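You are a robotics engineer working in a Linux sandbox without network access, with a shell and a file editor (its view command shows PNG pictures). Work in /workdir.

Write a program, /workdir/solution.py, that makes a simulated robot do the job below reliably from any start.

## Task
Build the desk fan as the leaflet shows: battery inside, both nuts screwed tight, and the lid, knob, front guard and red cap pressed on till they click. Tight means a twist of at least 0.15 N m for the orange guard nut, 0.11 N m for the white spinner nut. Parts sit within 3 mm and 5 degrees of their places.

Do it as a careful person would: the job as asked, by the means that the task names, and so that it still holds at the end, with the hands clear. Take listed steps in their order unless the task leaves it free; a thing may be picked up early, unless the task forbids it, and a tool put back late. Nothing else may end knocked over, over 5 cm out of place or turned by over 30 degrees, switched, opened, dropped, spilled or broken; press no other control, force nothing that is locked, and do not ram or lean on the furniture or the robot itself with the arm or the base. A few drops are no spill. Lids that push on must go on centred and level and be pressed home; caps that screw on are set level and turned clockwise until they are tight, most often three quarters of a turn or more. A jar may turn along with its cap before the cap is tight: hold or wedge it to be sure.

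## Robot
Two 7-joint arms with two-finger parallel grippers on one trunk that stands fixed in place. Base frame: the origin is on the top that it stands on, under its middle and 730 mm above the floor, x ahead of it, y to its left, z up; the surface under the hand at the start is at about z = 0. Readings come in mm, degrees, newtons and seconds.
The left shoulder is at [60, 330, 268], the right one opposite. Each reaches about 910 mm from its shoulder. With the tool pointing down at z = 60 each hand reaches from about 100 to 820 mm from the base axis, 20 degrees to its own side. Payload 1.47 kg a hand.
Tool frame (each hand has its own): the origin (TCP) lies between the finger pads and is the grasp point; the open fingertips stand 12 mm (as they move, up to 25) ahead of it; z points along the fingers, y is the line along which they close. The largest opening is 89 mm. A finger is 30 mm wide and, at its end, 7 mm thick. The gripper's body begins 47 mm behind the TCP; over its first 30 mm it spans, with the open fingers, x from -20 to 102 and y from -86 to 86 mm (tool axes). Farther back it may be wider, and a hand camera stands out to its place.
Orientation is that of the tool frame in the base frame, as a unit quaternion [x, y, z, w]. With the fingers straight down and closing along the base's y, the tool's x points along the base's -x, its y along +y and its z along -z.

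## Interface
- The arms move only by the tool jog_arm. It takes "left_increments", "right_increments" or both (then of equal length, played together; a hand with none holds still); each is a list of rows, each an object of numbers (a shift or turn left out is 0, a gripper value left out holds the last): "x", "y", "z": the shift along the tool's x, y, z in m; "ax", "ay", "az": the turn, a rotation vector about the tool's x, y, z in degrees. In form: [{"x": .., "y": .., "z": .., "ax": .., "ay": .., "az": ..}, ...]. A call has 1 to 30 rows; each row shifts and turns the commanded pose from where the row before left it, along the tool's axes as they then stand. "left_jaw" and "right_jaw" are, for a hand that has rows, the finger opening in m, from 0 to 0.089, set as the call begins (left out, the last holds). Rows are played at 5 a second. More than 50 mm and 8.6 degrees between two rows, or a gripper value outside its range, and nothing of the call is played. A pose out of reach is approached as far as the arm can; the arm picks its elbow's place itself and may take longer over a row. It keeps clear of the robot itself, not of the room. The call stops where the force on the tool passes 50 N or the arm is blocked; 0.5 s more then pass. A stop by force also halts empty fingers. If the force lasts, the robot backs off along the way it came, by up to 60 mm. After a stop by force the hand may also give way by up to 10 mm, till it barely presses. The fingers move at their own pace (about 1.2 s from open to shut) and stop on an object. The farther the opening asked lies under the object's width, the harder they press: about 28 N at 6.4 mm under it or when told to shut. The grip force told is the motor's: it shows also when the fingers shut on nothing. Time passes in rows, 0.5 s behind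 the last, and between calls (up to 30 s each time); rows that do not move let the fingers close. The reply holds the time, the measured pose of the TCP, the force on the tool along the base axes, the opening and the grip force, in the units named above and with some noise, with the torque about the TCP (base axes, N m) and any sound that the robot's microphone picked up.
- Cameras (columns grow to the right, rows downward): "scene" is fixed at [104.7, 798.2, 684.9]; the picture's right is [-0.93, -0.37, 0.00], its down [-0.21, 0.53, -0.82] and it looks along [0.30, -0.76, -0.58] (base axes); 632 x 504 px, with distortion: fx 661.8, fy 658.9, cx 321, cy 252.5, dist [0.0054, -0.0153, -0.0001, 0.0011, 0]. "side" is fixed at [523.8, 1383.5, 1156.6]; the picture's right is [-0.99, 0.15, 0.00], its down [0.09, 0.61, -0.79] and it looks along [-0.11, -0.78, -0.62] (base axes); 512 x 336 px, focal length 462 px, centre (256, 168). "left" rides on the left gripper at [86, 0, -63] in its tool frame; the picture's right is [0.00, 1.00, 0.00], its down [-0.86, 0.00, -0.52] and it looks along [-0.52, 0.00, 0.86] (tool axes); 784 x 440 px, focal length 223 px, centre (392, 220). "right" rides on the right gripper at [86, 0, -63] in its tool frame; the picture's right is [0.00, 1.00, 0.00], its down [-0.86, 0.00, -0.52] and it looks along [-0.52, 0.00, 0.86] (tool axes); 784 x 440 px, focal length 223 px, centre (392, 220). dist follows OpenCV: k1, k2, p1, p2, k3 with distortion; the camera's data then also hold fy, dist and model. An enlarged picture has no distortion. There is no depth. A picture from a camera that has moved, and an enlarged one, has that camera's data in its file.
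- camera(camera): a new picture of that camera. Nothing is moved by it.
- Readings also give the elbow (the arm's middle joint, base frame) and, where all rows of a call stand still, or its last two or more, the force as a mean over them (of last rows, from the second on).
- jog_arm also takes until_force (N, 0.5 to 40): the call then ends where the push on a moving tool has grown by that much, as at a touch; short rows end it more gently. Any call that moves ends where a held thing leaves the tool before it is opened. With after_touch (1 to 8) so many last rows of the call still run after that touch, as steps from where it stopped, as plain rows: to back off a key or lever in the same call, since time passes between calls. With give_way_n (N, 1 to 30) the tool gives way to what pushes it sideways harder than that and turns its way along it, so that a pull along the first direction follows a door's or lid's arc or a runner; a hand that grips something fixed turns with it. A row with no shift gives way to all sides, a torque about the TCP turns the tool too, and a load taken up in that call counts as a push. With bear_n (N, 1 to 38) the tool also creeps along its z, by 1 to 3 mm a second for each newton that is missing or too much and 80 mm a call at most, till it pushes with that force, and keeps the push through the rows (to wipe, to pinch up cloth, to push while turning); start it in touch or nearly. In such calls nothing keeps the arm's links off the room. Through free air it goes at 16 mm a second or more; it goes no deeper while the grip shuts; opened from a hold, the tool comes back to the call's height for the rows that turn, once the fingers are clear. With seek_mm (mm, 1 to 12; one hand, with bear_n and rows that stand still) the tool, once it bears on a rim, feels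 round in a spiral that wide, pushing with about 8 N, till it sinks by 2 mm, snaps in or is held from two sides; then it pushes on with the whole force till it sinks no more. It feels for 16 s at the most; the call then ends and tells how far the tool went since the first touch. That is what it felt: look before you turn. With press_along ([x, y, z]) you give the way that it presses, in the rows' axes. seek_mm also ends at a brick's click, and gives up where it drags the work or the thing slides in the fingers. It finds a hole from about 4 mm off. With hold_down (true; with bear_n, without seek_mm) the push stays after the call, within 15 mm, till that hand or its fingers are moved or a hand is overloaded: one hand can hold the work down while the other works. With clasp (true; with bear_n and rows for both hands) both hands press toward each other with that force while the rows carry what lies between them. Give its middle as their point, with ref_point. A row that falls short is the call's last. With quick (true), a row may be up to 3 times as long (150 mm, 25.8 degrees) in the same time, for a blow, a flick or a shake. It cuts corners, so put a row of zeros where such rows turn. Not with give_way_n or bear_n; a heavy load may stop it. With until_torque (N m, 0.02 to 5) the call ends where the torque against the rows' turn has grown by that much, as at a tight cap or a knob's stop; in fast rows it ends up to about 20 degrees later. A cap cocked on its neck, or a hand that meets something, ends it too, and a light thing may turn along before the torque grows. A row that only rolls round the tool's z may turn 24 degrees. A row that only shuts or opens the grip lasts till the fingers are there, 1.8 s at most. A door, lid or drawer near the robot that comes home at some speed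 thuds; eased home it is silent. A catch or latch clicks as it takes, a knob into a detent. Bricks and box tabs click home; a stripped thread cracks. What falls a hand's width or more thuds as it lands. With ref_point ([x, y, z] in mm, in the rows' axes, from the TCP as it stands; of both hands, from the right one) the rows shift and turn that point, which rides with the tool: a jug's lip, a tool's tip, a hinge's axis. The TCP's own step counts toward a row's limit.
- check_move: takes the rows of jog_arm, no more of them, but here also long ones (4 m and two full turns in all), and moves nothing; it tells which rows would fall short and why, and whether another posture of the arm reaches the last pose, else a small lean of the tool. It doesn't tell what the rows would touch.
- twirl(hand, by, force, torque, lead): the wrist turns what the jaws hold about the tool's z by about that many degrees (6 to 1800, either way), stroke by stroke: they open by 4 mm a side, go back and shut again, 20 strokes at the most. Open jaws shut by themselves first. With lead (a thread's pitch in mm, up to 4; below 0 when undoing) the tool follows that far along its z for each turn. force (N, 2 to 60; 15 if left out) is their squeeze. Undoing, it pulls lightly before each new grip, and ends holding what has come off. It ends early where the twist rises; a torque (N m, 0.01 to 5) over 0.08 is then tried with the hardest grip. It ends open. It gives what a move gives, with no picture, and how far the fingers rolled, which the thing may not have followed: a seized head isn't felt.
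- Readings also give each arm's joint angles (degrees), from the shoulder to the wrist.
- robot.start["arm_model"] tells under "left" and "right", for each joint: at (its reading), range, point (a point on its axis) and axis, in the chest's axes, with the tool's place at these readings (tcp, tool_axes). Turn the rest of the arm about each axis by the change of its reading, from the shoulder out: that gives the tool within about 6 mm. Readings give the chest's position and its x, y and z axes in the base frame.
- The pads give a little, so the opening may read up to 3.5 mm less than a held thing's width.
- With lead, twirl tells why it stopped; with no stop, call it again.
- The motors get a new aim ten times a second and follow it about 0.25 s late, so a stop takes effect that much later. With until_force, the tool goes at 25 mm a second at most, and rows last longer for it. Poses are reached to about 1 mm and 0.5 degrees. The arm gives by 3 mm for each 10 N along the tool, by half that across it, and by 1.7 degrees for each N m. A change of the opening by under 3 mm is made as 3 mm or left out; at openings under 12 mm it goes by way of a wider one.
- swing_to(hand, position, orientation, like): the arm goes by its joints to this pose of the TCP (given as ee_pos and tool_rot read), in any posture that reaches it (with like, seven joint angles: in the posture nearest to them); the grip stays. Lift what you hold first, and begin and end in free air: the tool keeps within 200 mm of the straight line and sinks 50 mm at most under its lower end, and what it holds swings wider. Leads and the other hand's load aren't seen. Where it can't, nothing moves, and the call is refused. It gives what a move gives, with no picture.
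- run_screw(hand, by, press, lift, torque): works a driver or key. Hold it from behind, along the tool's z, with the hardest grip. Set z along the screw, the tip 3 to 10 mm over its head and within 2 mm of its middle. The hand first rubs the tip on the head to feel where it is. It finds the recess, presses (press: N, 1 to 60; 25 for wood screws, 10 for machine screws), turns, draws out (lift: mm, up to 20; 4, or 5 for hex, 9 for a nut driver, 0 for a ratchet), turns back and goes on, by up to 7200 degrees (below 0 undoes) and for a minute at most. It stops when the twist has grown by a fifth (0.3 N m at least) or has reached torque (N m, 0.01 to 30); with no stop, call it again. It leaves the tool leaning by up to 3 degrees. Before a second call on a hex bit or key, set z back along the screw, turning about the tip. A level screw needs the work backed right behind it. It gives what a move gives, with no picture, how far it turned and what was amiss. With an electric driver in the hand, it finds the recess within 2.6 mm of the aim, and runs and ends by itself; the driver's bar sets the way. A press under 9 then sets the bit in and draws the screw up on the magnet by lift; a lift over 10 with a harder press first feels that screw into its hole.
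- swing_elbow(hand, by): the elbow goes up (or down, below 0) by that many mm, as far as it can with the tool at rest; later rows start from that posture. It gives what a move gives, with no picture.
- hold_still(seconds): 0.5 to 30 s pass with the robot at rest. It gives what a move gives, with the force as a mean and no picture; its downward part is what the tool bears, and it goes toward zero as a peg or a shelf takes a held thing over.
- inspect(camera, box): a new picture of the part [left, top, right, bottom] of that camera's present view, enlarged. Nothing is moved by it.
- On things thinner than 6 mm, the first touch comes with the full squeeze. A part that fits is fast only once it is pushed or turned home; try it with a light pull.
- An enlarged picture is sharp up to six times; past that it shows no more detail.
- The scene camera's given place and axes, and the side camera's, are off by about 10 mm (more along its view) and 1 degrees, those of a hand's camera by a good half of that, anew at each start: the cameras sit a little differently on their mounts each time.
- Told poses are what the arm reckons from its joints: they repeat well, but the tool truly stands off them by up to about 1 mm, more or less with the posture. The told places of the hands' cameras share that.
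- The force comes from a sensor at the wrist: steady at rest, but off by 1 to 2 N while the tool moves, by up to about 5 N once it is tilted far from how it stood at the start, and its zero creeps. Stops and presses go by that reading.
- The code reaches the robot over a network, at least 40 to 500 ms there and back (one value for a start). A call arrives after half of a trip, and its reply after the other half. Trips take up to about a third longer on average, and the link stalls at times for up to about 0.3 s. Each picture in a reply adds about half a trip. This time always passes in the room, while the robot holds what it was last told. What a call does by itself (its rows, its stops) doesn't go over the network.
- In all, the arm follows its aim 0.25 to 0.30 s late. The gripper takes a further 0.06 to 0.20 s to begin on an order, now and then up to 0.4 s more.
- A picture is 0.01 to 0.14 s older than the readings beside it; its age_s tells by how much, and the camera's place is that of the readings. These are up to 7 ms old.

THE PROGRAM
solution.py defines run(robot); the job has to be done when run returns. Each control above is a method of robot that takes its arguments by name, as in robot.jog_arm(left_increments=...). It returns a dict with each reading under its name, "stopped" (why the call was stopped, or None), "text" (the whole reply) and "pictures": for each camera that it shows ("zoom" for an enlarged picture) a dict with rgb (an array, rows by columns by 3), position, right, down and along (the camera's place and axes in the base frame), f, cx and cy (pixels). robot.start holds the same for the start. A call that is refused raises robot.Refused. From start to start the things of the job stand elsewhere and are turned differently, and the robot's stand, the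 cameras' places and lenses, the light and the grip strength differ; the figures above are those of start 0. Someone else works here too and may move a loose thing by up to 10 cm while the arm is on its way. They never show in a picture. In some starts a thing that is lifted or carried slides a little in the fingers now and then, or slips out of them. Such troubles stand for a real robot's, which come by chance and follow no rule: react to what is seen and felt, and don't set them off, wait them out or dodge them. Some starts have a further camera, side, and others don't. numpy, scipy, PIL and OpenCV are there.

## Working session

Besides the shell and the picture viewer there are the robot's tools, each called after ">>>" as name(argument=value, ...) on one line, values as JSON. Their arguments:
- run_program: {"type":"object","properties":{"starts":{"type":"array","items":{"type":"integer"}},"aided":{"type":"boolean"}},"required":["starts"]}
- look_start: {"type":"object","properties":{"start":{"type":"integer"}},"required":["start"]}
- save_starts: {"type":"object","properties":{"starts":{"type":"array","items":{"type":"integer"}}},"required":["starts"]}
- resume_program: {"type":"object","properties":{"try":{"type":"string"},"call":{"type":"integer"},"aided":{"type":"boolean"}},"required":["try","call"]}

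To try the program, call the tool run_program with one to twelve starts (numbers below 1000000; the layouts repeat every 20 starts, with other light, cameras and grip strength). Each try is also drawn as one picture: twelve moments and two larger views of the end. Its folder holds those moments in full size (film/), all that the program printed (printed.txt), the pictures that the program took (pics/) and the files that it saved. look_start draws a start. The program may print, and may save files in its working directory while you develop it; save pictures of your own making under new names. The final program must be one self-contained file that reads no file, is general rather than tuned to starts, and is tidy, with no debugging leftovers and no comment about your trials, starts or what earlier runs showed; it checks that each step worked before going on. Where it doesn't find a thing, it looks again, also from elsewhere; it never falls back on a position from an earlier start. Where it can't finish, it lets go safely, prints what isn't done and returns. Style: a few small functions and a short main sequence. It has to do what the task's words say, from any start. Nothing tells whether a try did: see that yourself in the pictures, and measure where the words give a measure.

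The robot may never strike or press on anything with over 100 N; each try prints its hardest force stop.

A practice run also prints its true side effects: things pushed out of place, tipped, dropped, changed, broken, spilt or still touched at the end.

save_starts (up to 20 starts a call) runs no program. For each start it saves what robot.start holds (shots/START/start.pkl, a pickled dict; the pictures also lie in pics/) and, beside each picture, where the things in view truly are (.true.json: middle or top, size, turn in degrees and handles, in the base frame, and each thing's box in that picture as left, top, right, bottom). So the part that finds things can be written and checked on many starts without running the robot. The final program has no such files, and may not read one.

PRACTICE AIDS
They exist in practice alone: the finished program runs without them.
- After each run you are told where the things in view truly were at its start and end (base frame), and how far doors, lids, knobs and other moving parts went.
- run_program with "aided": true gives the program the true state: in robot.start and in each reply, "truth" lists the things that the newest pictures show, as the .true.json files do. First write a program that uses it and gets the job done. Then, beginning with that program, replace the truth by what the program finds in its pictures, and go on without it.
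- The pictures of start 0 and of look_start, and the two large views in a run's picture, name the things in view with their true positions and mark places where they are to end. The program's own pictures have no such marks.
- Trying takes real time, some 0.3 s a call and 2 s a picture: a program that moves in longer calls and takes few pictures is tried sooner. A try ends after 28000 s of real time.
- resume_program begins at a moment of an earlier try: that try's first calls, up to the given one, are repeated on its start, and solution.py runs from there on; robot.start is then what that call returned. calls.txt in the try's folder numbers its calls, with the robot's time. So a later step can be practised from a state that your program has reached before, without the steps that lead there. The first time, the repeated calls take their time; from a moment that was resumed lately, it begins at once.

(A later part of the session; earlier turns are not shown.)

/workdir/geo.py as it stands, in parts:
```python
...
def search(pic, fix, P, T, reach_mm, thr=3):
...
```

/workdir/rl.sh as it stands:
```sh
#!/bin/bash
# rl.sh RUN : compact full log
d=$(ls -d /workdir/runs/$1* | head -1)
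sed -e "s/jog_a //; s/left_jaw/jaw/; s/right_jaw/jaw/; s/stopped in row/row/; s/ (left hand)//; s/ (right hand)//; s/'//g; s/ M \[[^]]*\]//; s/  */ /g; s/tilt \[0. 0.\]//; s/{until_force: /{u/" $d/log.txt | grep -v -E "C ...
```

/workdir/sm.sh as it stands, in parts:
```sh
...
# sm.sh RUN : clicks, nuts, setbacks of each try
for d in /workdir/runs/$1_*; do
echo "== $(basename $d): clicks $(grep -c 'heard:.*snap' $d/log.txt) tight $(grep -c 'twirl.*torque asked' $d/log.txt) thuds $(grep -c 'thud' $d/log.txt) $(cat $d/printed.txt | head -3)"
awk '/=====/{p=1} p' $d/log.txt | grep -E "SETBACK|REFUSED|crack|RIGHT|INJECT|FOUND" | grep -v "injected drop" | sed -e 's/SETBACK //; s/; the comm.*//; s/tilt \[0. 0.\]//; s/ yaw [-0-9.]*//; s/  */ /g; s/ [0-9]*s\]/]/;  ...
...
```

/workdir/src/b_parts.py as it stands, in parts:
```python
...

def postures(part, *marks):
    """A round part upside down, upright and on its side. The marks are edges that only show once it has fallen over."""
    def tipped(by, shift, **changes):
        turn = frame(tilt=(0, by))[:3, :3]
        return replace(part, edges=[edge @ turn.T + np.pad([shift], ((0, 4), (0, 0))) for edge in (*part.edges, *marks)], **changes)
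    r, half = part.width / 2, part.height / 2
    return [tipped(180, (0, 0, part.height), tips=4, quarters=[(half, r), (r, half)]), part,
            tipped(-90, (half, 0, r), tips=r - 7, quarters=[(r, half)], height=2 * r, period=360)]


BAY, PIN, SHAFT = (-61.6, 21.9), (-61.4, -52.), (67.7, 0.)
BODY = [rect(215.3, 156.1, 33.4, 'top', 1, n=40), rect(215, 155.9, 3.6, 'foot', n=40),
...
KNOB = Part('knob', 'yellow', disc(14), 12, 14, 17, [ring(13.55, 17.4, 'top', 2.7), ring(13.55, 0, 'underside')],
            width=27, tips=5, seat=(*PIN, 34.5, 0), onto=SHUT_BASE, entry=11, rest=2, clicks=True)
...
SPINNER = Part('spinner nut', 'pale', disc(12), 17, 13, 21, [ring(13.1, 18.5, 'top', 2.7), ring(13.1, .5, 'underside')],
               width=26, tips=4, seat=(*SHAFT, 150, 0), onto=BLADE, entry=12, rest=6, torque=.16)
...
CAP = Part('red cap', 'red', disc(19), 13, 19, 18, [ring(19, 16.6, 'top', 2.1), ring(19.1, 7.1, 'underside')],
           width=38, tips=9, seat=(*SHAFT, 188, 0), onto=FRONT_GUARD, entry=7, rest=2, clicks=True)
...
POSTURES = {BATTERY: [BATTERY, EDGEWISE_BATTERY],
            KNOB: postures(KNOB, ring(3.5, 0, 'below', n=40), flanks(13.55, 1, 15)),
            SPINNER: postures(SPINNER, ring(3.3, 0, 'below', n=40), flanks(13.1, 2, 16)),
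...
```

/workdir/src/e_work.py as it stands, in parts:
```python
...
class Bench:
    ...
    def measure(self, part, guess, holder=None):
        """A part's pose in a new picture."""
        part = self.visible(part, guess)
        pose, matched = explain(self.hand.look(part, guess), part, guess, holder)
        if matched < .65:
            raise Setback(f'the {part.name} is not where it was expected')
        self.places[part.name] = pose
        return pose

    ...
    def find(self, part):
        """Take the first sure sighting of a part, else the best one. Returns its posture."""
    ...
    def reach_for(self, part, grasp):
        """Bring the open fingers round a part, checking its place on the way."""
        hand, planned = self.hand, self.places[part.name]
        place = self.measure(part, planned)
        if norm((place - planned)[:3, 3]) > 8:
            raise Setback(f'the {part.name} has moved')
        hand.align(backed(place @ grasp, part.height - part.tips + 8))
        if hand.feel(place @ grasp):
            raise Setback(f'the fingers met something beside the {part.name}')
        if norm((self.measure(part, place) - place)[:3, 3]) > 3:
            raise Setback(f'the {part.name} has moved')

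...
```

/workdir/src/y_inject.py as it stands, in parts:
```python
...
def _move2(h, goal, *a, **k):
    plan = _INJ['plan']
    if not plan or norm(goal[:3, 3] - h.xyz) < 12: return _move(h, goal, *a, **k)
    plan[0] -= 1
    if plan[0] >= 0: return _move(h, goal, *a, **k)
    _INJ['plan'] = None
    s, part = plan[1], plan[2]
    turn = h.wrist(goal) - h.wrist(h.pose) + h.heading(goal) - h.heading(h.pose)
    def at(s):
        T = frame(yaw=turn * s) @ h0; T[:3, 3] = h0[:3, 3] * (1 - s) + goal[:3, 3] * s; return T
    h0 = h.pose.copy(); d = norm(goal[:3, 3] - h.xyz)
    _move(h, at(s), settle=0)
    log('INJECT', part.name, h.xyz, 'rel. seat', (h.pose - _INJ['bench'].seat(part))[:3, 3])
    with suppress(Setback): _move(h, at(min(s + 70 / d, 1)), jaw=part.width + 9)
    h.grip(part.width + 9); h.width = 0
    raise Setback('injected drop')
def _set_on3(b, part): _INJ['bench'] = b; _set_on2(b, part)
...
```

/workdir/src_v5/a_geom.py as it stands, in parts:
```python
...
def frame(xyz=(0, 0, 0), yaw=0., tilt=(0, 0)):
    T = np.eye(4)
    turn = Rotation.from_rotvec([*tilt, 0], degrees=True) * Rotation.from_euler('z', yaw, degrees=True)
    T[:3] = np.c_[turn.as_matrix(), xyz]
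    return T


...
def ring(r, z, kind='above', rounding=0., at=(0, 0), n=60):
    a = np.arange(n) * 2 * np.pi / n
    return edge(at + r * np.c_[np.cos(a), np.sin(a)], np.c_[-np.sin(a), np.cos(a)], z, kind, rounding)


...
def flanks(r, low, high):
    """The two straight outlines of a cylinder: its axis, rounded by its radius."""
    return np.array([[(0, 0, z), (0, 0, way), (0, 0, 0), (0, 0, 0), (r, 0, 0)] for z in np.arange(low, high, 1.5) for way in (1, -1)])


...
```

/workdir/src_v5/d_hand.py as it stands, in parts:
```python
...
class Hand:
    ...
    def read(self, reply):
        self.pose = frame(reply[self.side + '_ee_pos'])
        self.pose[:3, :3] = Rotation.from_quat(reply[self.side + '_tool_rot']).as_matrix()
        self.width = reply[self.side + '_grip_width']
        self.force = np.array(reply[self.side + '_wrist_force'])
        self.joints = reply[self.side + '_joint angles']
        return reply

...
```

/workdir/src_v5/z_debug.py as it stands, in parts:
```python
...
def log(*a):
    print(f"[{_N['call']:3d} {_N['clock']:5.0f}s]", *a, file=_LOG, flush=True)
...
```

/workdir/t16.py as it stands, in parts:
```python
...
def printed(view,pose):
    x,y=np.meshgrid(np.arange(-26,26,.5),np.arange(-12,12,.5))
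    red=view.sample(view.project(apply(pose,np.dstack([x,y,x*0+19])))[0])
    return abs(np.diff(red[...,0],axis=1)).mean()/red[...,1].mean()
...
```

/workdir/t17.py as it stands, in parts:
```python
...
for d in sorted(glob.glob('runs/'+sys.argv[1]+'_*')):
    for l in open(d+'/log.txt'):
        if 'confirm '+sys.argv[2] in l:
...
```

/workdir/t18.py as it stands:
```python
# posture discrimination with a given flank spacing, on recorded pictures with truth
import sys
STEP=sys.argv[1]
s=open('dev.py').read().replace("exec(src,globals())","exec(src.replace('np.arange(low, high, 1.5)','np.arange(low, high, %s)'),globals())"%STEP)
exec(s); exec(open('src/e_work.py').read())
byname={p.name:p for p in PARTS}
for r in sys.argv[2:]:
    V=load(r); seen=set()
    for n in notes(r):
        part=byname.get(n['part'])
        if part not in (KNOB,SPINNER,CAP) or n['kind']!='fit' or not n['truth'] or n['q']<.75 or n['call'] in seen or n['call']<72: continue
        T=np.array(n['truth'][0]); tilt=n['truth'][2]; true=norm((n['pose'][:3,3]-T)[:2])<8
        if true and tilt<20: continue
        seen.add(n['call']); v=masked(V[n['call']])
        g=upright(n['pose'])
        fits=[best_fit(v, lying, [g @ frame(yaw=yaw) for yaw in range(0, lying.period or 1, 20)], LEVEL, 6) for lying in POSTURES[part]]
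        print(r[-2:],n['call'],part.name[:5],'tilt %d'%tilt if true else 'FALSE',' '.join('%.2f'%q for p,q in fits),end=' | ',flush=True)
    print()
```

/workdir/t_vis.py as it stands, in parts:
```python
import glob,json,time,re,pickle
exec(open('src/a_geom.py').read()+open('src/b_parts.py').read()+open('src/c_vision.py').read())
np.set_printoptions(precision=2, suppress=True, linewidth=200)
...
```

```bash
cd /workdir && python3 - <<'EOF'
def sub(p, pairs):
    s=open(p).read()
    for a,b in pairs:
        assert s.count(a)==1,(p,a,s.count(a))
        s=s.replace(a,b)
    open(p,'w').write(s)
s=open('src/b_parts.py').read()
a=s.index("def postures("); b=s.index("BAY, PIN")
s=s[:a]+'''def postures(part, wall, *marks):
    """A round part upside down, upright and on its side. The marks on its underside and its wall show once it has fallen over."""
    def tipped(by, shift, edges, **changes):
        turn = frame(tilt=(0, by))[:3, :3]
        return replace(part, edges=[edge @ turn.T + np.pad([shift], ((0, 4), (0, 0))) for edge in (*part.edges, *edges)], **changes)
    r, half = part.width / 2, part.height / 2
    return [tipped(180, (0, 0, part.height), marks, tips=4, quarters=[(half, r), (r, half)]), part,
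            tipped(-90, (half, 0, r), (*marks, wall), tips=r - 7, quarters=[(r, half)], height=2 * r, period=360)]


'''+s[b:]
a=s.index("            KNOB: postures(")
s=s[:a]+'''            KNOB: postures(KNOB, flanks(13.55, 1, 15), ring(3.5, 0, 'below', n=40)),
            SPINNER: postures(SPINNER, flanks(13.1, 2, 16), ring(3.3, 0, 'below', n=40)),
            CAP: postures(CAP, flanks(19, 8, 15), ring(6.5, 0, 'below', n=40), ring(19.1, 7.1, 'below'))}
'''
open('src/b_parts.py','w').write(s)
sub('src/a_geom.py',[("np.arange(low, high, 1.5)","np.arange(low, high, .5)")])
EOF
sed -i 's/if true and tilt<20: continue/if not true or (tilt<20 and n["call"]%4): continue/' t18.py
(OMP_NUM_THREADS=1 python3 t18.py .5 031_start27 030_start23 028 > o1.txt 2>&1 &) ; OMP_NUM_THREADS=1 python3 t18.py .5 029 031_start21 031_start25 > o2.txt 2>&1; sleep 20; cat o1.txt; echo; cat o2.txt
```

```text
27 140 knob tilt 0 0.60 1.00 0.76 | 27 436 spinn tilt 0 0.60 1.00 0.94 | 27 508 red c tilt 0 0.75 1.00 0.70 | 27 512 red c tilt 0 0.83 1.00 0.58 | 27 536 red c tilt 0 0.75 1.00 0.70 | 27 569 red c tilt 180 0.92 0.85 0.53 | 27 574 red c tilt 180 0.84 0.65 0.49 | 27 578 red c tilt 180 0.90 0.83 0.60 | 27 585 red c tilt 180 0.89 0.87 0.62 | 27 610 red c tilt 180 0.98 0.97 0.64 | 27 614 red c tilt 180 0.90 0.82 0.61 | 27 617 red c tilt 180 0.91 0.85 0.48 | 27 644 red c tilt 0 0.71 0.95 0.57 | 27 648 red c tilt 0 0.62 0.91 0.58 | 
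23 236 knob tilt 0 0.60 1.00 0.73 | 23 256 knob tilt 180 0.98 0.65 0.57 | 23 257 knob tilt 180 0.99 0.97 0.61 | 23 263 knob tilt 180 1.00 1.00 0.74 | 23 270 knob tilt 180 0.99 0.95 0.69 | 
28 78 knob tilt 90 0.35 0.28 1.00 | 28 85 red c tilt 180 0.93 0.77 0.51 | 28 88 knob tilt 90 0.38 0.60 1.00 | 28 92 knob tilt 90 0.59 0.66 1.00 | 28 157 spinn tilt 180 0.99 0.97 0.56 | 28 160 spinn tilt 180 0.73 0.38 0.63 | 28 196 spinn tilt 0 0.59 1.00 0.95 | 28 201 red c tilt 180 0.91 0.70 0.47 | 28 205 red c tilt 180 0.84 0.82 0.53 | 28 208 red c tilt 180 0.85 0.70 0.55 | 28 235 red c tilt 151 0.30 0.23 0.75 | 
29 78 knob tilt 90 0.31 0.30 1.00 | 29 89 spinn tilt 180 0.99 0.98 0.57 | 29 90 spinn tilt 180 0.99 0.98 0.57 | 29 97 red c tilt 180 0.93 0.73 0.60 | 29 101 knob tilt 90 0.28 0.28 1.00 | 29 105 knob tilt 90 0.45 0.63 1.00 | 29 108 knob tilt 90 0.50 0.68 1.00 | 29 128 knob tilt 0 0.61 1.00 0.55 | 29 135 spinn tilt 180 1.00 1.00 0.83 | 29 136 spinn tilt 180 0.99 0.98 0.82 | 29 139 spinn tilt 180 0.99 1.00 0.56 | 29 142 spinn tilt 180 0.81 0.69 0.64 | 29 176 red c tilt 180 0.94 0.93 0.93 | 29 177 red c tilt 180 0.95 0.93 0.93 | 29 180 red c tilt 180 0.85 0.83 0.52 | 29 187 red c tilt 180 0.87 0.72 0.48 | 
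21 156 knob tilt 0 0.60 1.00 0.63 | 21 172 knob tilt 0 0.60 1.00 0.80 | 21 472 spinn tilt 0 0.60 1.00 0.96 | 
25 444 spinn tilt 0 0.68 1.00 0.73 | 25 492 spinn tilt 0 0.60 1.00 0.78 | 25 556 red c tilt 0 0.75 1.00 0.69 | 
```

```bash
cd /workdir && sed -i 's/^INJECT, SEED = .*/INJECT, SEED = [BATTERY, LID, KNOB, SPINNER, CAP], 2/' src/y_inject.py; ./build.sh e_work.py; cat src/y_inject.py >> solution.py; python3 -c "
import ast,sys; ast.parse(open('solution.py').read())"
```

```text
1028 ../solution.py
```

>>> run_program(starts=[21,22,23,24,26,28,29,30,31,32], aided=true)

```text
start 21: the program ran to its end; ended at 1506 s after 623 calls; force stops 0; side effects: none; picture: runs/032_start21/film.png
truly, at the start (base frame, mm): desk fan base middle [331.0, -102.0, 85.0], turned -90.0 degrees; green battery pack middle [437.0, 33.0, 14.0], turned 0.0 degrees; white rear guard middle [415.0, 180.0, 24.0], turned -90.0 degrees; blue fan blade middle [287.0, 58.0, 15.0], turned -120.0 degrees; grey battery lid middle [272.0, -254.0, 14.0], turned -90.0 degrees; yellow speed knob middle [262.0, -342.0, 13.0], turned -90.0 degrees; orange guard nut middle [372.0, -237.0, 11.0], turned -90.0 degrees; white spinner nut middle [447.0, -237.0, 15.0], turned -90.0 degrees; blue rimmed front guard middle [414.0, -384.0, 33.0], turned -90.0 degrees; red centre cap middle [262.0, -412.0, 13.0], turned -90.0 degrees; fan leaflet middle [628.0, 214.0, 133.0], turned -89.0 degrees; black parts tray middle [362.0, -102.0, 4.0], turned -90.0 degrees
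truly, at the end (base frame, mm): desk fan base middle [333.0, -102.0, 85.0], turned -90.0 degrees; green battery pack middle [271.0, -80.0, 23.0], turned -91.0 degrees; white rear guard middle [401.0, -103.0, 129.0], turned -124.0 degrees; blue fan blade middle [406.0, -93.0, 143.0], turned 64.0 degrees; grey battery lid middle [271.0, -80.0, 43.0], turned -90.0 degrees; yellow speed knob middle [271.0, -154.0, 47.0], turned -99.0 degrees; orange guard nut middle [400.0, -102.0, 119.0], turned 44.0 degrees; white spinner nut middle [400.0, -102.0, 164.0], turned 16.0 degrees; blue rimmed front guard middle [401.0, -103.0, 171.0], turned -42.0 degrees; red centre cap middle [401.0, -103.0, 201.0], turned 130.0 degrees; fan leaflet middle [628.0, 214.0, 133.0], turned -89.0 degrees; black parts tray middle [362.0, -102.0, 4.0], turned -90.0 degrees

start 22: the program ran to its end; ended at 420 s after 247 calls; force stops 0; side effects: none; picture: runs/032_start22/film.png
truly, at the start (base frame, mm): desk fan base middle [332.0, -52.0, 85.0], turned -90.0 degrees; green battery pack middle [437.0, 84.0, 14.0], turned 0.0 degrees; white rear guard middle [416.0, 231.0, 24.0], turned -90.0 degrees; blue fan blade middle [288.0, 109.0, 15.0], turned -120.0 degrees; grey battery lid middle [273.0, -204.0, 14.0], turned -90.0 degrees; yellow speed knob middle [263.0, -292.0, 13.0], turned -90.0 degrees; orange guard nut middle [373.0, -186.0, 11.0], turned -90.0 degrees; white spinner nut middle [448.0, -186.0, 15.0], turned -90.0 degrees; blue rimmed front guard middle [415.0, -333.0, 33.0], turned -90.0 degrees; red centre cap middle [263.0, -362.0, 13.0], turned -90.0 degrees; black parts tray middle [362.0, -51.0, 4.0], turned -90.0 degrees; fan leaflet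 middle [635.0, 275.0, 133.0], turned -89.0 degrees
truly, at the end (base frame, mm): desk fan base middle [332.0, -52.0, 85.0], turned -90.0 degrees; green battery pack middle [270.0, -30.0, 29.0], turned -90.0 degrees; white rear guard middle [416.0, 231.0, 24.0], turned -90.0 degrees; blue fan blade middle [288.0, 109.0, 15.0], turned -120.0 degrees; grey battery lid middle [273.0, -204.0, 14.0], turned -90.0 degrees; yellow speed knob middle [263.0, -292.0, 13.0], turned -90.0 degrees; orange guard nut middle [373.0, -186.0, 11.0], turned -90.0 degrees; white spinner nut middle [448.0, -186.0, 15.0], turned -90.0 degrees; blue rimmed front guard middle [415.0, -333.0, 33.0], turned -90.0 degrees; red centre cap middle [263.0, -362.0, 13.0], turned -90.0 degrees; fan leaflet middle [635.0, 275.0, 133.0], turned -89.0 degrees
Not done: battery, lid, knob, rear guard, guard nut, blade, spinner nut, front guard, red cap, because the battery could not be fitted.

start 23: the program ran to its end; ended at 2662 s after 844 calls; force stops 0; side effects: none; picture: runs/032_start23/film.png
truly, at the start (base frame, mm): desk fan base middle [337.0, -8.0, 85.0], turned -90.0 degrees; green battery pack middle [442.0, 128.0, 14.0], turned 0.0 degrees; white rear guard middle [421.0, 275.0, 24.0], turned -90.0 degrees; blue fan blade middle [293.0, 153.0, 15.0], turned -120.0 degrees; grey battery lid middle [278.0, -160.0, 14.0], turned -90.0 degrees; yellow speed knob middle [268.0, -248.0, 13.0], turned -90.0 degrees; orange guard nut middle [378.0, -143.0, 11.0], turned -90.0 degrees; white spinner nut middle [473.0, -139.0, 15.0], turned -60.0 degrees; blue rimmed front guard middle [420.0, -289.0, 33.0], turned -90.0 degrees; red centre cap middle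 [269.0, -318.0, 13.0], turned -90.0 degrees; black parts tray middle [368.0, -8.0, 4.0], turned -90.0 degrees; fan leaflet middle [631.0, 310.0, 133.0], turned -90.0 degrees
truly, at the end (base frame, mm): desk fan base middle [338.0, -8.0, 85.0], turned -90.0 degrees; green battery pack middle [277.0, 14.0, 23.0], turned -91.0 degrees; white rear guard middle [406.0, -8.0, 129.0], turned -120.0 degrees; blue fan blade middle [414.0, 0.0, 143.0], turned 48.0 degrees; grey battery lid middle [277.0, 14.0, 43.0], turned -90.0 degrees; yellow speed knob middle [276.0, -60.0, 47.0], turned -91.0 degrees; orange guard nut middle [406.0, -8.0, 119.0], turned 28.0 degrees; white spinner nut middle [448.0, -18.0, 122.0], turned 173.0 degrees; blue rimmed front guard middle [421.0, -289.0, 33.0], turned -90.0 degrees; red centre cap middle [269.0, -318.0, 13.0], turned -90.0 degrees; fan leaflet middle [631.0, 310.0, 133.0], turned -90.0 degrees
Not done: spinner nut, front guard, red cap, because the spinner nut could not be fitted.

start 24: the program ran to its end; ended at 1235 s after 635 calls; force stops 0; side effects: none; picture: runs/032_start24/film.png
truly, at the start (base frame, mm): desk fan base middle [282.0, -2.0, 85.0], turned -90.0 degrees; green battery pack middle [438.0, 94.0, 14.0], turned 84.0 degrees; white rear guard middle [367.0, 280.0, 24.0], turned -90.0 degrees; blue fan blade middle [239.0, 158.0, 15.0], turned -120.0 degrees; grey battery lid middle [223.0, -154.0, 14.0], turned -90.0 degrees; yellow speed knob middle [213.0, -242.0, 13.0], turned -90.0 degrees; orange guard nut middle [323.0, -137.0, 11.0], turned -90.0 degrees; white spinner nut middle [398.0, -137.0, 15.0], turned -90.0 degrees; blue rimmed front guard middle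 [365.0, -284.0, 33.0], turned -90.0 degrees; red centre cap middle [213.0, -312.0, 13.0], turned -90.0 degrees; black parts tray middle [313.0, -2.0, 4.0], turned -90.0 degrees; fan leaflet middle [576.0, 365.0, 133.0], turned -90.0 degrees
truly, at the end (base frame, mm): desk fan base middle [277.0, -13.0, 86.0], turned -83.0 degrees; green battery pack middle [214.0, 1.0, 24.0], turned 97.0 degrees; white rear guard middle [346.0, -5.0, 129.0], turned -110.0 degrees; blue fan blade middle [335.0, 1.0, 143.0], turned 154.0 degrees; grey battery lid middle [213.0, 2.0, 44.0], turned -83.0 degrees; yellow speed knob middle [222.0, -72.0, 48.0], turned -37.0 degrees; orange guard nut middle [345.0, -5.0, 119.0], turned 35.0 degrees; white spinner nut middle [275.0, -512.0, 11.0], turned -13.0 degrees; blue rimmed front guard middle [365.0, -285.0, 33.0], turned -90.0 degrees; red centre cap middle [213.0, -312.0, 13.0], turned -90.0 degrees; fan leaflet middle [576.0, 365.0, 133.0], turned -90.0 degrees
Not done: spinner nut, front guard, red cap, because stopped in row 4 (right hand): the arm was blocked; the commanded pose is now the measured one.

start 26: the program ran to its end; ended at 2255 s after 886 calls; force stops 0; side effects: none; picture: runs/032_start26/film.png
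truly, at the start (base frame, mm): desk fan base middle [334.0, -50.0, 85.0], turned -90.0 degrees; green battery pack middle [439.0, 85.0, 14.0], turned 0.0 degrees; white rear guard middle [418.0, 232.0, 24.0], turned -90.0 degrees; blue fan blade middle [290.0, 111.0, 15.0], turned -120.0 degrees; grey battery lid middle [274.0, -202.0, 14.0], turned -90.0 degrees; yellow speed knob middle [264.0, -290.0, 13.0], turned -90.0 degrees; orange guard nut middle [374.0, -185.0, 11.0], turned -90.0 degrees; white spinner nut middle [449.0, -185.0, 15.0], turned -90.0 degrees; blue rimmed front guard middle [416.0, -332.0, 33.0], turned -90.0 degrees; red centre cap middle [264.0, -360.0, 13.0], turned -90.0 degrees; black parts tray middle [364.0, -50.0, 4.0], turned -90.0 degrees; fan leaflet middle [633.0, 198.0, 133.0], turned -91.0 degrees
truly, at the end (base frame, mm): desk fan base middle [334.0, -50.0, 85.0], turned -90.0 degrees; green battery pack middle [273.0, -29.0, 23.0], turned -89.0 degrees; white rear guard middle [403.0, -50.0, 129.0], turned -119.0 degrees; blue fan blade middle [398.0, -39.0, 143.0], turned 115.0 degrees; grey battery lid middle [273.0, -28.0, 43.0], turned -90.0 degrees; yellow speed knob middle [273.0, -102.0, 47.0], turned -5.0 degrees; orange guard nut middle [402.0, -50.0, 119.0], turned 27.0 degrees; white spinner nut middle [355.0, -52.0, 124.0], turned -45.0 degrees; blue rimmed front guard middle [416.0, -332.0, 33.0], turned -90.0 degrees; red centre cap middle [264.0, -360.0, 13.0], turned -90.0 degrees; fan leaflet middle [633.0, 198.0, 133.0], turned -91.0 degrees
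Not done: spinner nut, front guard, red cap, because the spinner nut could not be fitted.

start 28: the program ran to its end; ended at 448 s after 233 calls; force stops 0; side effects: none; picture: runs/032_start28/film.png
truly, at the start (base frame, mm): desk fan base middle [284.0, -100.0, 85.0], turned -90.0 degrees; green battery pack middle [389.0, 35.0, 14.0], turned 0.0 degrees; white rear guard middle [368.0, 182.0, 24.0], turned -90.0 degrees; blue fan blade middle [240.0, 61.0, 15.0], turned -120.0 degrees; grey battery lid middle [224.0, -252.0, 14.0], turned -90.0 degrees; yellow speed knob middle [214.0, -340.0, 13.0], turned -90.0 degrees; orange guard nut middle [324.0, -235.0, 11.0], turned -90.0 degrees; white spinner nut middle [399.0, -235.0, 15.0], turned -90.0 degrees; blue rimmed front guard middle [366.0, -382.0, 33.0], turned -90.0 degrees; red centre cap middle [229.0, -429.0, 13.0], turned 1.0 degrees; black parts tray middle [314.0, -100.0, 4.0], turned -90.0 degrees
truly, at the end (base frame, mm): desk fan base middle [284.0, -100.0, 85.0], turned -90.0 degrees; green battery pack middle [217.0, -78.0, 30.0], turned -90.0 degrees; white rear guard middle [368.0, 182.0, 24.0], turned -90.0 degrees; blue fan blade middle [240.0, 61.0, 15.0], turned -120.0 degrees; grey battery lid middle [224.0, -252.0, 14.0], turned -90.0 degrees; yellow speed knob middle [214.0, -340.0, 13.0], turned -90.0 degrees; orange guard nut middle [324.0, -235.0, 11.0], turned -90.0 degrees; white spinner nut middle [399.0, -235.0, 15.0], turned -90.0 degrees; blue rimmed front guard middle [366.0, -382.0, 33.0], turned -90.0 degrees; red centre cap middle [229.0, -429.0, 13.0], turned 1.0 degrees; fan leaflet middle [583.0, 220.0, 133.0], turned -91.0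 degrees; black parts tray middle [314.0, -100.0, 4.0], turned -90.0 degrees
Not done: battery, lid, knob, rear guard, guard nut, blade, spinner nut, front guard, red cap, because the battery could not be fitted.

start 29: the program ran to its end; ended at 1288 s after 575 calls; force stops 0; side effects: none; picture: runs/032_start29/film.png
truly, at the start (base frame, mm): desk fan base middle [284.0, 0.0, 85.0], turned -90.0 degrees; green battery pack middle [389.0, 135.0, 14.0], turned 0.0 degrees; white rear guard middle [368.0, 282.0, 24.0], turned -90.0 degrees; blue fan blade middle [240.0, 161.0, 15.0], turned -120.0 degrees; grey battery lid middle [224.0, -152.0, 14.0], turned -90.0 degrees; yellow speed knob middle [214.0, -240.0, 13.0], turned -90.0 degrees; orange guard nut middle [324.0, -135.0, 11.0], turned -90.0 degrees; white spinner nut middle [399.0, -135.0, 15.0], turned -90.0 degrees; blue rimmed front guard middle [366.0, -282.0, 33.0], turned -90.0 degrees; red centre cap middle [214.0, -310.0, 13.0], turned -90.0 degrees; black parts tray middle [314.0, 0.0, 4.0], turned -90.0 degrees; fan leaflet middle [583.0, 340.0, 133.0], turned -90.0 degrees
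truly, at the end (base frame, mm): desk fan base middle [283.0, 0.0, 85.0], turned -91.0 degrees; green battery pack middle [222.0, 22.0, 23.0], turned -91.0 degrees; white rear guard middle [351.0, -1.0, 129.0], turned -119.0 degrees; blue fan blade middle [356.0, 10.0, 143.0], turned 66.0 degrees; grey battery lid middle [222.0, 23.0, 43.0], turned -91.0 degrees; yellow speed knob middle [221.0, -51.0, 47.0], turned 40.0 degrees; orange guard nut middle [351.0, -1.0, 119.0], turned 22.0 degrees; white spinner nut middle [337.0, -39.0, 122.0], turned 46.0 degrees; blue rimmed front guard middle [366.0, -282.0, 33.0], turned -90.0 degrees; red centre cap middle [214.0, -310.0, 13.0], turned -90.0 degrees; fan leaflet middle [583.0, 340.0, 133.0], turned -90.0 degrees
Not done: spinner nut, front guard, red cap, because the spinner nut could not be fitted.

start 30: the program ran to its end; ended at 1847 s after 708 calls; force stops 0; side effects: none; picture: runs/032_start30/film.png
truly, at the start (base frame, mm): desk fan base middle [284.0, 0.0, 85.0], turned -90.0 degrees; green battery pack middle [389.0, 135.0, 14.0], turned 0.0 degrees; white rear guard middle [368.0, 282.0, 24.0], turned -90.0 degrees; blue fan blade middle [240.0, 161.0, 15.0], turned -120.0 degrees; grey battery lid middle [224.0, -152.0, 14.0], turned -90.0 degrees; yellow speed knob middle [214.0, -240.0, 13.0], turned -90.0 degrees; orange guard nut middle [324.0, -135.0, 11.0], turned -90.0 degrees; white spinner nut middle [399.0, -135.0, 15.0], turned -90.0 degrees; blue rimmed front guard middle [366.0, -282.0, 33.0], turned -90.0 degrees; red centre cap middle [214.0, -310.0, 13.0], turned -90.0 degrees; black parts tray middle [314.0, 0.0, 4.0], turned -90.0 degrees;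 fan leaflet middle [580.0, 322.0, 133.0], turned -90.0 degrees
truly, at the end (base frame, mm): desk fan base middle [285.0, -1.0, 85.0], turned -91.0 degrees; green battery pack middle [223.0, 21.0, 23.0], turned -91.0 degrees; white rear guard middle [353.0, -2.0, 129.0], turned -117.0 degrees; blue fan blade middle [342.0, 3.0, 143.0], turned 159.0 degrees; grey battery lid middle [223.0, 21.0, 43.0], turned -91.0 degrees; yellow speed knob middle [223.0, -53.0, 47.0], turned -166.0 degrees; orange guard nut middle [352.0, -2.0, 119.0], turned 74.0 degrees; white spinner nut middle [352.0, -2.0, 164.0], turned 16.0 degrees; blue rimmed front guard middle [353.0, -2.0, 171.0], turned -62.0 degrees; red centre cap middle [353.0, -2.0, 201.0], turned -48.0 degrees; fan leaflet middle [580.0, 322.0, 133.0], turned -90.0 degrees

start 31: the program ran to its end; ended at 3158 s after 1196 calls; force stops 0; side effects: none; picture: runs/032_start31/film.png
truly, at the start (base frame, mm): desk fan base middle [334.0, -100.0, 85.0], turned -90.0 degrees; green battery pack middle [439.0, 35.0, 14.0], turned 0.0 degrees; white rear guard middle [418.0, 182.0, 24.0], turned -90.0 degrees; blue fan blade middle [290.0, 61.0, 15.0], turned -120.0 degrees; grey battery lid middle [274.0, -252.0, 14.0], turned -90.0 degrees; yellow speed knob middle [264.0, -340.0, 13.0], turned -90.0 degrees; orange guard nut middle [374.0, -235.0, 11.0], turned -90.0 degrees; white spinner nut middle [449.0, -235.0, 15.0], turned -90.0 degrees; blue rimmed front guard middle [416.0, -382.0, 33.0], turned -90.0 degrees; red centre cap middle [264.0, -410.0, 13.0], turned -90.0 degrees; black parts tray middle [364.0, -100.0, 4.0], turned -90.0 degrees; fan leaflet middle [631.0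, 210.0, 133.0], turned -90.0 degrees
truly, at the end (base frame, mm): desk fan base middle [333.0, -100.0, 85.0], turned -91.0 degrees; green battery pack middle [272.0, -78.0, 23.0], turned -91.0 degrees; white rear guard middle [400.0, -100.0, 129.0], turned -122.0 degrees; blue fan blade middle [406.0, -90.0, 143.0], turned 68.0 degrees; grey battery lid middle [272.0, -77.0, 43.0], turned -91.0 degrees; yellow speed knob middle [271.0, -151.0, 47.0], turned -16.0 degrees; orange guard nut middle [401.0, -101.0, 119.0], turned 46.0 degrees; white spinner nut middle [389.0, -150.0, 125.0], turned -20.0 degrees; blue rimmed front guard middle [416.0, -382.0, 33.0], turned -90.0 degrees; red centre cap middle [264.0, -410.0, 13.0], turned -90.0 degrees; fan leaflet middle [631.0, 210.0, 133.0], turned -90.0 degrees; black parts tray middle [364.0, -100.0, 4.0], turned -90.0 degrees
Not done: spinner nut, front guard, red cap, because the spinner nut could not be fitted.

start 32: the program ran to its end; ended at 1800 s after 694 calls; force stops 4, the hardest at 59 N; side effects: none; picture: runs/032_start32/film.png
truly, at the start (base frame, mm): desk fan base middle [284.0, 0.0, 85.0], turned -90.0 degrees; green battery pack middle [389.0, 135.0, 14.0], turned 0.0 degrees; white rear guard middle [368.0, 282.0, 24.0], turned -90.0 degrees; blue fan blade middle [240.0, 161.0, 15.0], turned -120.0 degrees; grey battery lid middle [224.0, -152.0, 14.0], turned -90.0 degrees; yellow speed knob middle [214.0, -240.0, 13.0], turned -90.0 degrees; orange guard nut middle [324.0, -135.0, 11.0], turned -90.0 degrees; white spinner nut middle [399.0, -135.0, 15.0], turned -90.0 degrees; blue rimmed front guard middle [366.0, -282.0, 33.0], turned -90.0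 degrees; red centre cap middle [214.0, -310.0, 13.0], turned -90.0 degrees; fan leaflet middle [581.0, 310.0, 133.0], turned -90.0 degrees; black parts tray middle [314.0, 0.0, 4.0], turned -90.0 degrees
truly, at the end (base frame, mm): desk fan base middle [282.0, 0.0, 85.0], turned -90.0 degrees; green battery pack middle [220.0, 21.0, 38.0], turned -110.0 degrees; white rear guard middle [368.0, 282.0, 24.0], turned -90.0 degrees; blue fan blade middle [240.0, 161.0, 15.0], turned -120.0 degrees; grey battery lid middle [224.0, -152.0, 14.0], turned -90.0 degrees; yellow speed knob middle [214.0, -240.0, 13.0], turned -90.0 degrees; orange guard nut middle [324.0, -135.0, 11.0], turned -90.0 degrees; white spinner nut middle [399.0, -135.0, 15.0], turned -90.0 degrees; blue rimmed front guard middle [366.0, -282.0, 33.0], turned -90.0 degrees; red centre cap middle [214.0, -310.0, 13.0], turned -90.0 degrees; fan leaflet middle [581.0, 310.0, 133.0], turned -90.0 degrees
Not done: battery, lid, knob, rear guard, guard nut, blade, spinner nut, front guard, red cap, because the battery could not be fitted.
```

```bash
cd /workdir; cat > sm2.sh <<'EOF'
#!/bin/bash
# sm2.sh RUN : injected drops, where the part truly was, and what followed
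python3 - $1 <<'PY'
import glob,re,sys
for d in sorted(glob.glob('/workdir/runs/'+sys.argv[1]+'_*')):
    print('\n==',d[-7:],open(d+'/printed.txt').read().strip()[-60:],end='')
    last='';want=None;n=0
    for l in open(d+'/log.txt'):
        c=l[1:l.find(' ',4) if l[4]!=' ' else 4].strip()
        if 'INJECT' in l:
            m=re.search(r'INJECT ([a-z ]+?) +\[.*seat \[(.*)\]',l); want=m[1]; n=0
            print(f'\n {c} {want} at',[round(float(x)) for x in m[2].split()],end='')
        elif want and re.search(r'fit '+want+r'.* T \[',l):
            print(' T',re.search(r' T (.*)',l)[1].replace('.0',''),end=':'); want=None
        elif 'SETBACK' in l and 'injected' not in l:
            n+=1
            if n<5: print(f' [{c}]',re.sub(r'the (battery|lid|knob|spinner nut|red cap|guard nut|blade|front guard|rear guard)|stopped in row \d+ \(\w+ hand\):|;.*','',l.split('SETBACK')[1]).strip()[:34].replace('is not where it was expected','missing').replace('the fingers met something beside','met'),end='')
        elif 'RIGHTED' in l: print(' RIGHTED',l.split()[-1],end='')
print()
PY
EOF
chmod +x sm2.sh; ./sm2.sh 032
```

```text
== start21 
 79 battery at [136, 114, 218] T [407, 23, 23] 21 90: RIGHTED 1
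 177 lid at [0, 0, 116] T [270, -80, 44] -90 0:
 225 knob at [3, -167, 132] T [271, -323, 13] -96 0: [235] missing
 428 spinner nut at [1, 3, 61] T [399, -102, 170] 18 0: [508] the held thing left the tool
 566 red cap at [0, -3, 78] T [276, 39, 13] 84 0:
== start22 ont guard, red cap, because the battery could not be fitted.
 85 battery at [0, 4, 115] T [274, -31, 29] -90 25: [121] met [146] is caught [164] met [189] is caught
== start23 guard, red cap, because the spinner nut could not be fitted. [73] missing
 123 battery at [0, -1, 178] T [276, 14, 23] -91 0: [146] met [167] met
 198 lid at [-1, -1, 110] T [276, 14, 44] -90 0:
 249 knob at [1, 0, 142] T [276, -60, 48] -90 0:
 400 spinner nut at [-7, -7, 61] T [448, -13, 124] 174 150: [504] met [519] met [614] is caught [629] met
== start24 arm was blocked; the commanded pose is now the measured one.
 102 battery at [0, 1, 214] T [221, 19, 23] 90 0:
 136 lid at [0, 0, 106] T [221, 20, 44] -90 0:
 404 knob at [0, 3, 175] T [221, -55, 48] -44 0:
 554 spinner nut at [46, -117, 114] T [417, -177, 17] -124 86: [566] has moved [576] has moved [593] has moved [626] the arm was blocked
== start26 guard, red cap, because the spinner nut could not be fitted.
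 88 battery at [0, 4, 180] T [271, -32, 36] -71 21: [114] has moved
 171 lid at [0, -2, 104] T [272, -28, 44] -90 0:
 238 knob at [1, -172, 93] T [270, -276, 13] -95 0:
 434 spinner nut at [5, -1, 114] T [356, -50, 124] -46 150: [573] missing [592] met [605] missing [730] has moved
== start28 ont guard, red cap, because the battery could not be fitted.
 85 battery at [0, 4, 178] T [217, -78, 30] -90 26: [114] has moved [135] met [154] met [169] has moved
== start29 guard, red cap, because the spinner nut could not be fitted. [73] missing
 98 battery at [160, 89, 255] T [384, 99, 23] -4 90: RIGHTED 1
 175 lid at [2, -174, 162] T [229, -156, 14] -90 0:
 240 knob at [14, -128, 230] T [264, -234, 13] -80 0:
 425 spinner nut at [10, -18, 115] T [338, -39, 122] 45 180: [470] met [486] met [502] met [518] met
== start30 
 88 battery at [0, 4, 111] T [221, 22, 23] -90 0: [114] met [131] met [148] met
 174 lid at [2, -169, 237] T [226, -136, 14] -89 0:
 238 knob at [2, -10, 231] T [230, -261, 17] -173 87: RIGHTED 1 [271] does not stand upright RIGHTED 2
 467 spinner nut at [63, -158, 115] T [443, -132, 15] -21 180: RIGHTED 2
 673 red cap at [5, 4, 63] T [353, -2, 202] -48 0:
== start31 guard, red cap, because the spinner nut could not be fitted.
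 87 battery at [0, 3, 176] T [265, -72, 37] 156 157:
 173 lid at [1, -2, 235] T [272, -77, 44] -91 0:
 224 knob at [8, -161, 204] T [289, -307, 17] -77 87: RIGHTED 1
 426 spinner nut at [21, -42, 114] T [389, -150, 125] -20 90: [552] met [570] met [925] missing [1044] missing
== start32 ont guard, red cap, because the battery could not be fitted.
 81 battery at [14, 14, 255] T [223, 22, 39] -112 68: [184] the force on the tool passed its l [299] has moved [313] the force on the tool passed its l [364] the force on the tool passed its l
```

```bash
cd /workdir && ./rl.sh 032_start23 123 185 160 | grep -E "fit|confirm|sight|seat|FOUND" | grep -v -E "blade|q 0.[0-3]"; echo; ./rl.sh 032_start30 90 165 160 | grep -E "fit|confirm|sight|seat|FOUND" | grep -v -E "blade|q 0.[0-3]"
```

```text
[123 319s] INJECT battery [274.6 13.9 191.6] rel. seat [ -0.03 -0.72 178.1 ]
[134 341s] fit battery [274. 13.43 21.71] yaw 89.6  q 1.00 moved [-2.29 -1.43 17.71] T [276.0, 14.0, 23.0] -91.0 0
[138 350s] confirm battery [273.69 14.17 21.09] yaw 89.9 tilt [3.58 1.42] q 1.00
[138 350s] FOUND battery 0 [273.69 14.17 21.09] yaw 89.9 tilt [3.58 1.42]
[140 350s] sight base [336.15 -6.98 4. ] yaw 0.1  q 0.79 moved [-0.14 0.16 0. ] T [337.0, -8.0, 85.0] -90.0 0
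[140 350s] seat [-0.81 -0.61 7.59] 3.8
[140 350s] seat [-0.81 -0.61 7.59] 3.8
[143 359s] fit battery [274.44 13.72 13.65] yaw 89.6 tilt [3.58 1.42] q 0.98 moved [ 0.75 -0.46 -7.43] T [276.0, 14.0, 23.0] -91.0 0
[151 376s] fit battery [274.64 13.86 13.66] yaw 89.7 tilt [3.58 1.42] q 0.98 moved [0.2 0.14 0. ] T [276.0, 14.0, 23.0] -91.0 0
[156 386s] confirm battery [274.75 15.41 12.94] yaw 90.1 tilt [-11.07 0.38] q 0.95
[156 386s] FOUND battery 0 [274.75 15.41 12.94] yaw 90.1 tilt [-11.07 0.38]
[158 386s] sight base [335.95 -6.63 4. ] yaw 0.1  q 0.78 moved [-0.2 0.34 0. ] T [337.0, -8.0, 85.0] -90.0 0
[158 386s] seat [ 0.45 0.28 -0.56] 11.1
[158 386s] seat [ 0.45 0.28 -0.56] 11.1
[161 393s] fit battery [274.93 20.32 11.98] yaw 89.7 tilt [-11.07 0.38] q 1.00 moved [ 0.18 4.91 -0.96] T [276.0, 14.0, 23.0] -91.0 0
[172 416s] fit battery [274.85 19.68 12.11] yaw 89.7 tilt [-11.07 0.38] q 1.00 moved [-0.08 -0.64 0.13] T [276.0, 14.0, 23.0] -91.0 0
[177 426s] confirm battery [275.03 14.23 14.45] yaw 89.6 tilt [-5.26 0.22] q 0.98
[177 426s] FOUND battery 0 [275.03 14.23 14.45] yaw 89.6 tilt [-5.26 0.22]
[179 426s] sight base [336.25 -7.25 4. ] yaw 0.1  q 0.83 moved [ 0.3 -0.62 0. ] T [337.0, -8.0, 85.0] -90.0 0
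[179 426s] seat [ 0.41 -0.32 0.95] 5.3
[179 426s] seat [ 3.22 -174.55 -29.5 ] 0.0
[183 444s] fit lid [ 277.93 -160. 4. ] yaw 90.0  q 0.95 moved [0.08 0.01 0. ] T [278.0, -160.0, 14.0] -90.0 0

[ 99 216s] fit battery [222.29 21.17 4. ] yaw 90.0  q 1.00 moved [ 1.26 -2.17 0. ] T [221.0, 22.0, 23.0] -90.0 0
[103 223s] confirm battery [220.42 18.4 20.1 ] yaw 89.1 tilt [-10.27 -0.05] q 1.00
[103 223s] FOUND battery 0 [220.42 18.4 20.1 ] yaw 89.1 tilt [-10.27 -0.05]
[105 223s] sight base [283.08 -0.5 4. ] yaw 0.0  q 0.85 moved [0.06 0.16 0. ] T [283.0, 0.0, 85.0] -90.0 0
[105 223s] seat [-1.05 -2.98 6.6 ] 10.3
[105 223s] seat [-1.05 -2.98 6.6 ] 10.3
[108 232s] fit battery [221.29 21.71 13.03] yaw 89.8 tilt [-10.27 -0.05] q 0.98 moved [ 0.86 3.31 -7.07] T [221.0, 22.0, 23.0] -90.0 0
[119 252s] fit battery [221.22 21.76 13.02] yaw 89.8 tilt [-10.27 -0.05] q 1.00 moved [-0.06 0.05 -0.01] T [221.0, 22.0, 23.0] -90.0 0
[124 259s] confirm battery [221.11 22.27 13.38] yaw 90.2 tilt [ 9.06 -1.21] q 0.99
[124 259s] FOUND battery 0 [221.11 22.27 13.38] yaw 90.2 tilt [ 9.06 -1.21]
[126 259s] sight base [283.06 -0.77 4. ] yaw -0.0  q 0.81 moved [-0.03 -0.27 0. ] T [283.0, 0.0, 85.0] -90.0 0
[126 259s] seat [-0.35 1.13 -0.12] 9.1
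[126 259s] seat [-0.35 1.13 -0.12] 9.1
[129 265s] fit battery [221.25 19.58 12.95] yaw 89.7 tilt [ 9.06 -1.21] q 0.98 moved [ 0.13 -2.69 -0.43] T [221.0, 22.0, 23.0] -90.0 0
[136 278s] fit battery [221.49 19.57 12.96] yaw 89.9 tilt [ 9.06 -1.21] q 0.98 moved [ 0.24 -0.01 0. ] T [221.0, 22.0, 23.0] -90.0 0
[141 286s] confirm battery [220.25 19.47 17.75] yaw 89.8 tilt [-2.24 0.98] q 1.00
[141 286s] FOUND battery 0 [220.25 19.47 17.75] yaw 89.8 tilt [-2.24 0.98]
[143 286s] sight base [282.95 -0.61 4. ] yaw -0.0  q 0.82 moved [-0.11 0.16 0. ] T [283.0, 0.0, 85.0] -90.0 0
[143 286s] seat [-1.11 -1.82 4.25] 2.4
[143 286s] seat [-1.11 -1.82 4.25] 2.4
[146 292s] fit battery [220.74 20.79 13.27] yaw 90.2 tilt [-2.24 0.98] q 1.00 moved [ 0.5 1.32 -4.48] T [221.0, 22.0, 23.0] -90.0 0
[153 304s] fit battery [220.92 20.82 13.27] yaw 90.2 tilt [-2.24 0.98] q 1.00 moved [ 0.18 0.03 -0. ] T [221.0, 22.0, 23.0] -90.0 0
[158 311s] confirm battery [220.96 19.92 15.91] yaw 90.0 tilt [-0.05 -0.36] q 0.99
[158 311s] FOUND battery 0 [220.96 19.92 15.91] yaw 90.0 tilt [-0.05 -0.36]
[160 311s] sight base [283.04 -0.66 4. ] yaw -0.0  q 0.86 moved [ 0.09 -0.05 0. ] T [283.0, 0.0, 85.0] -90.0 0
[160 311s] seat [-0.49 -1.34 2.41] 0.4
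[160 311s] seat [ 1.73 -173.9 -29.5 ] 0.0
[164 328s] fit lid [ 223.61 -152.68 4. ] yaw 90.0  q 0.98 moved [ 0.42 -0.05 0. ] T [224.0, -152.0, 14.0] -90.0 0
```

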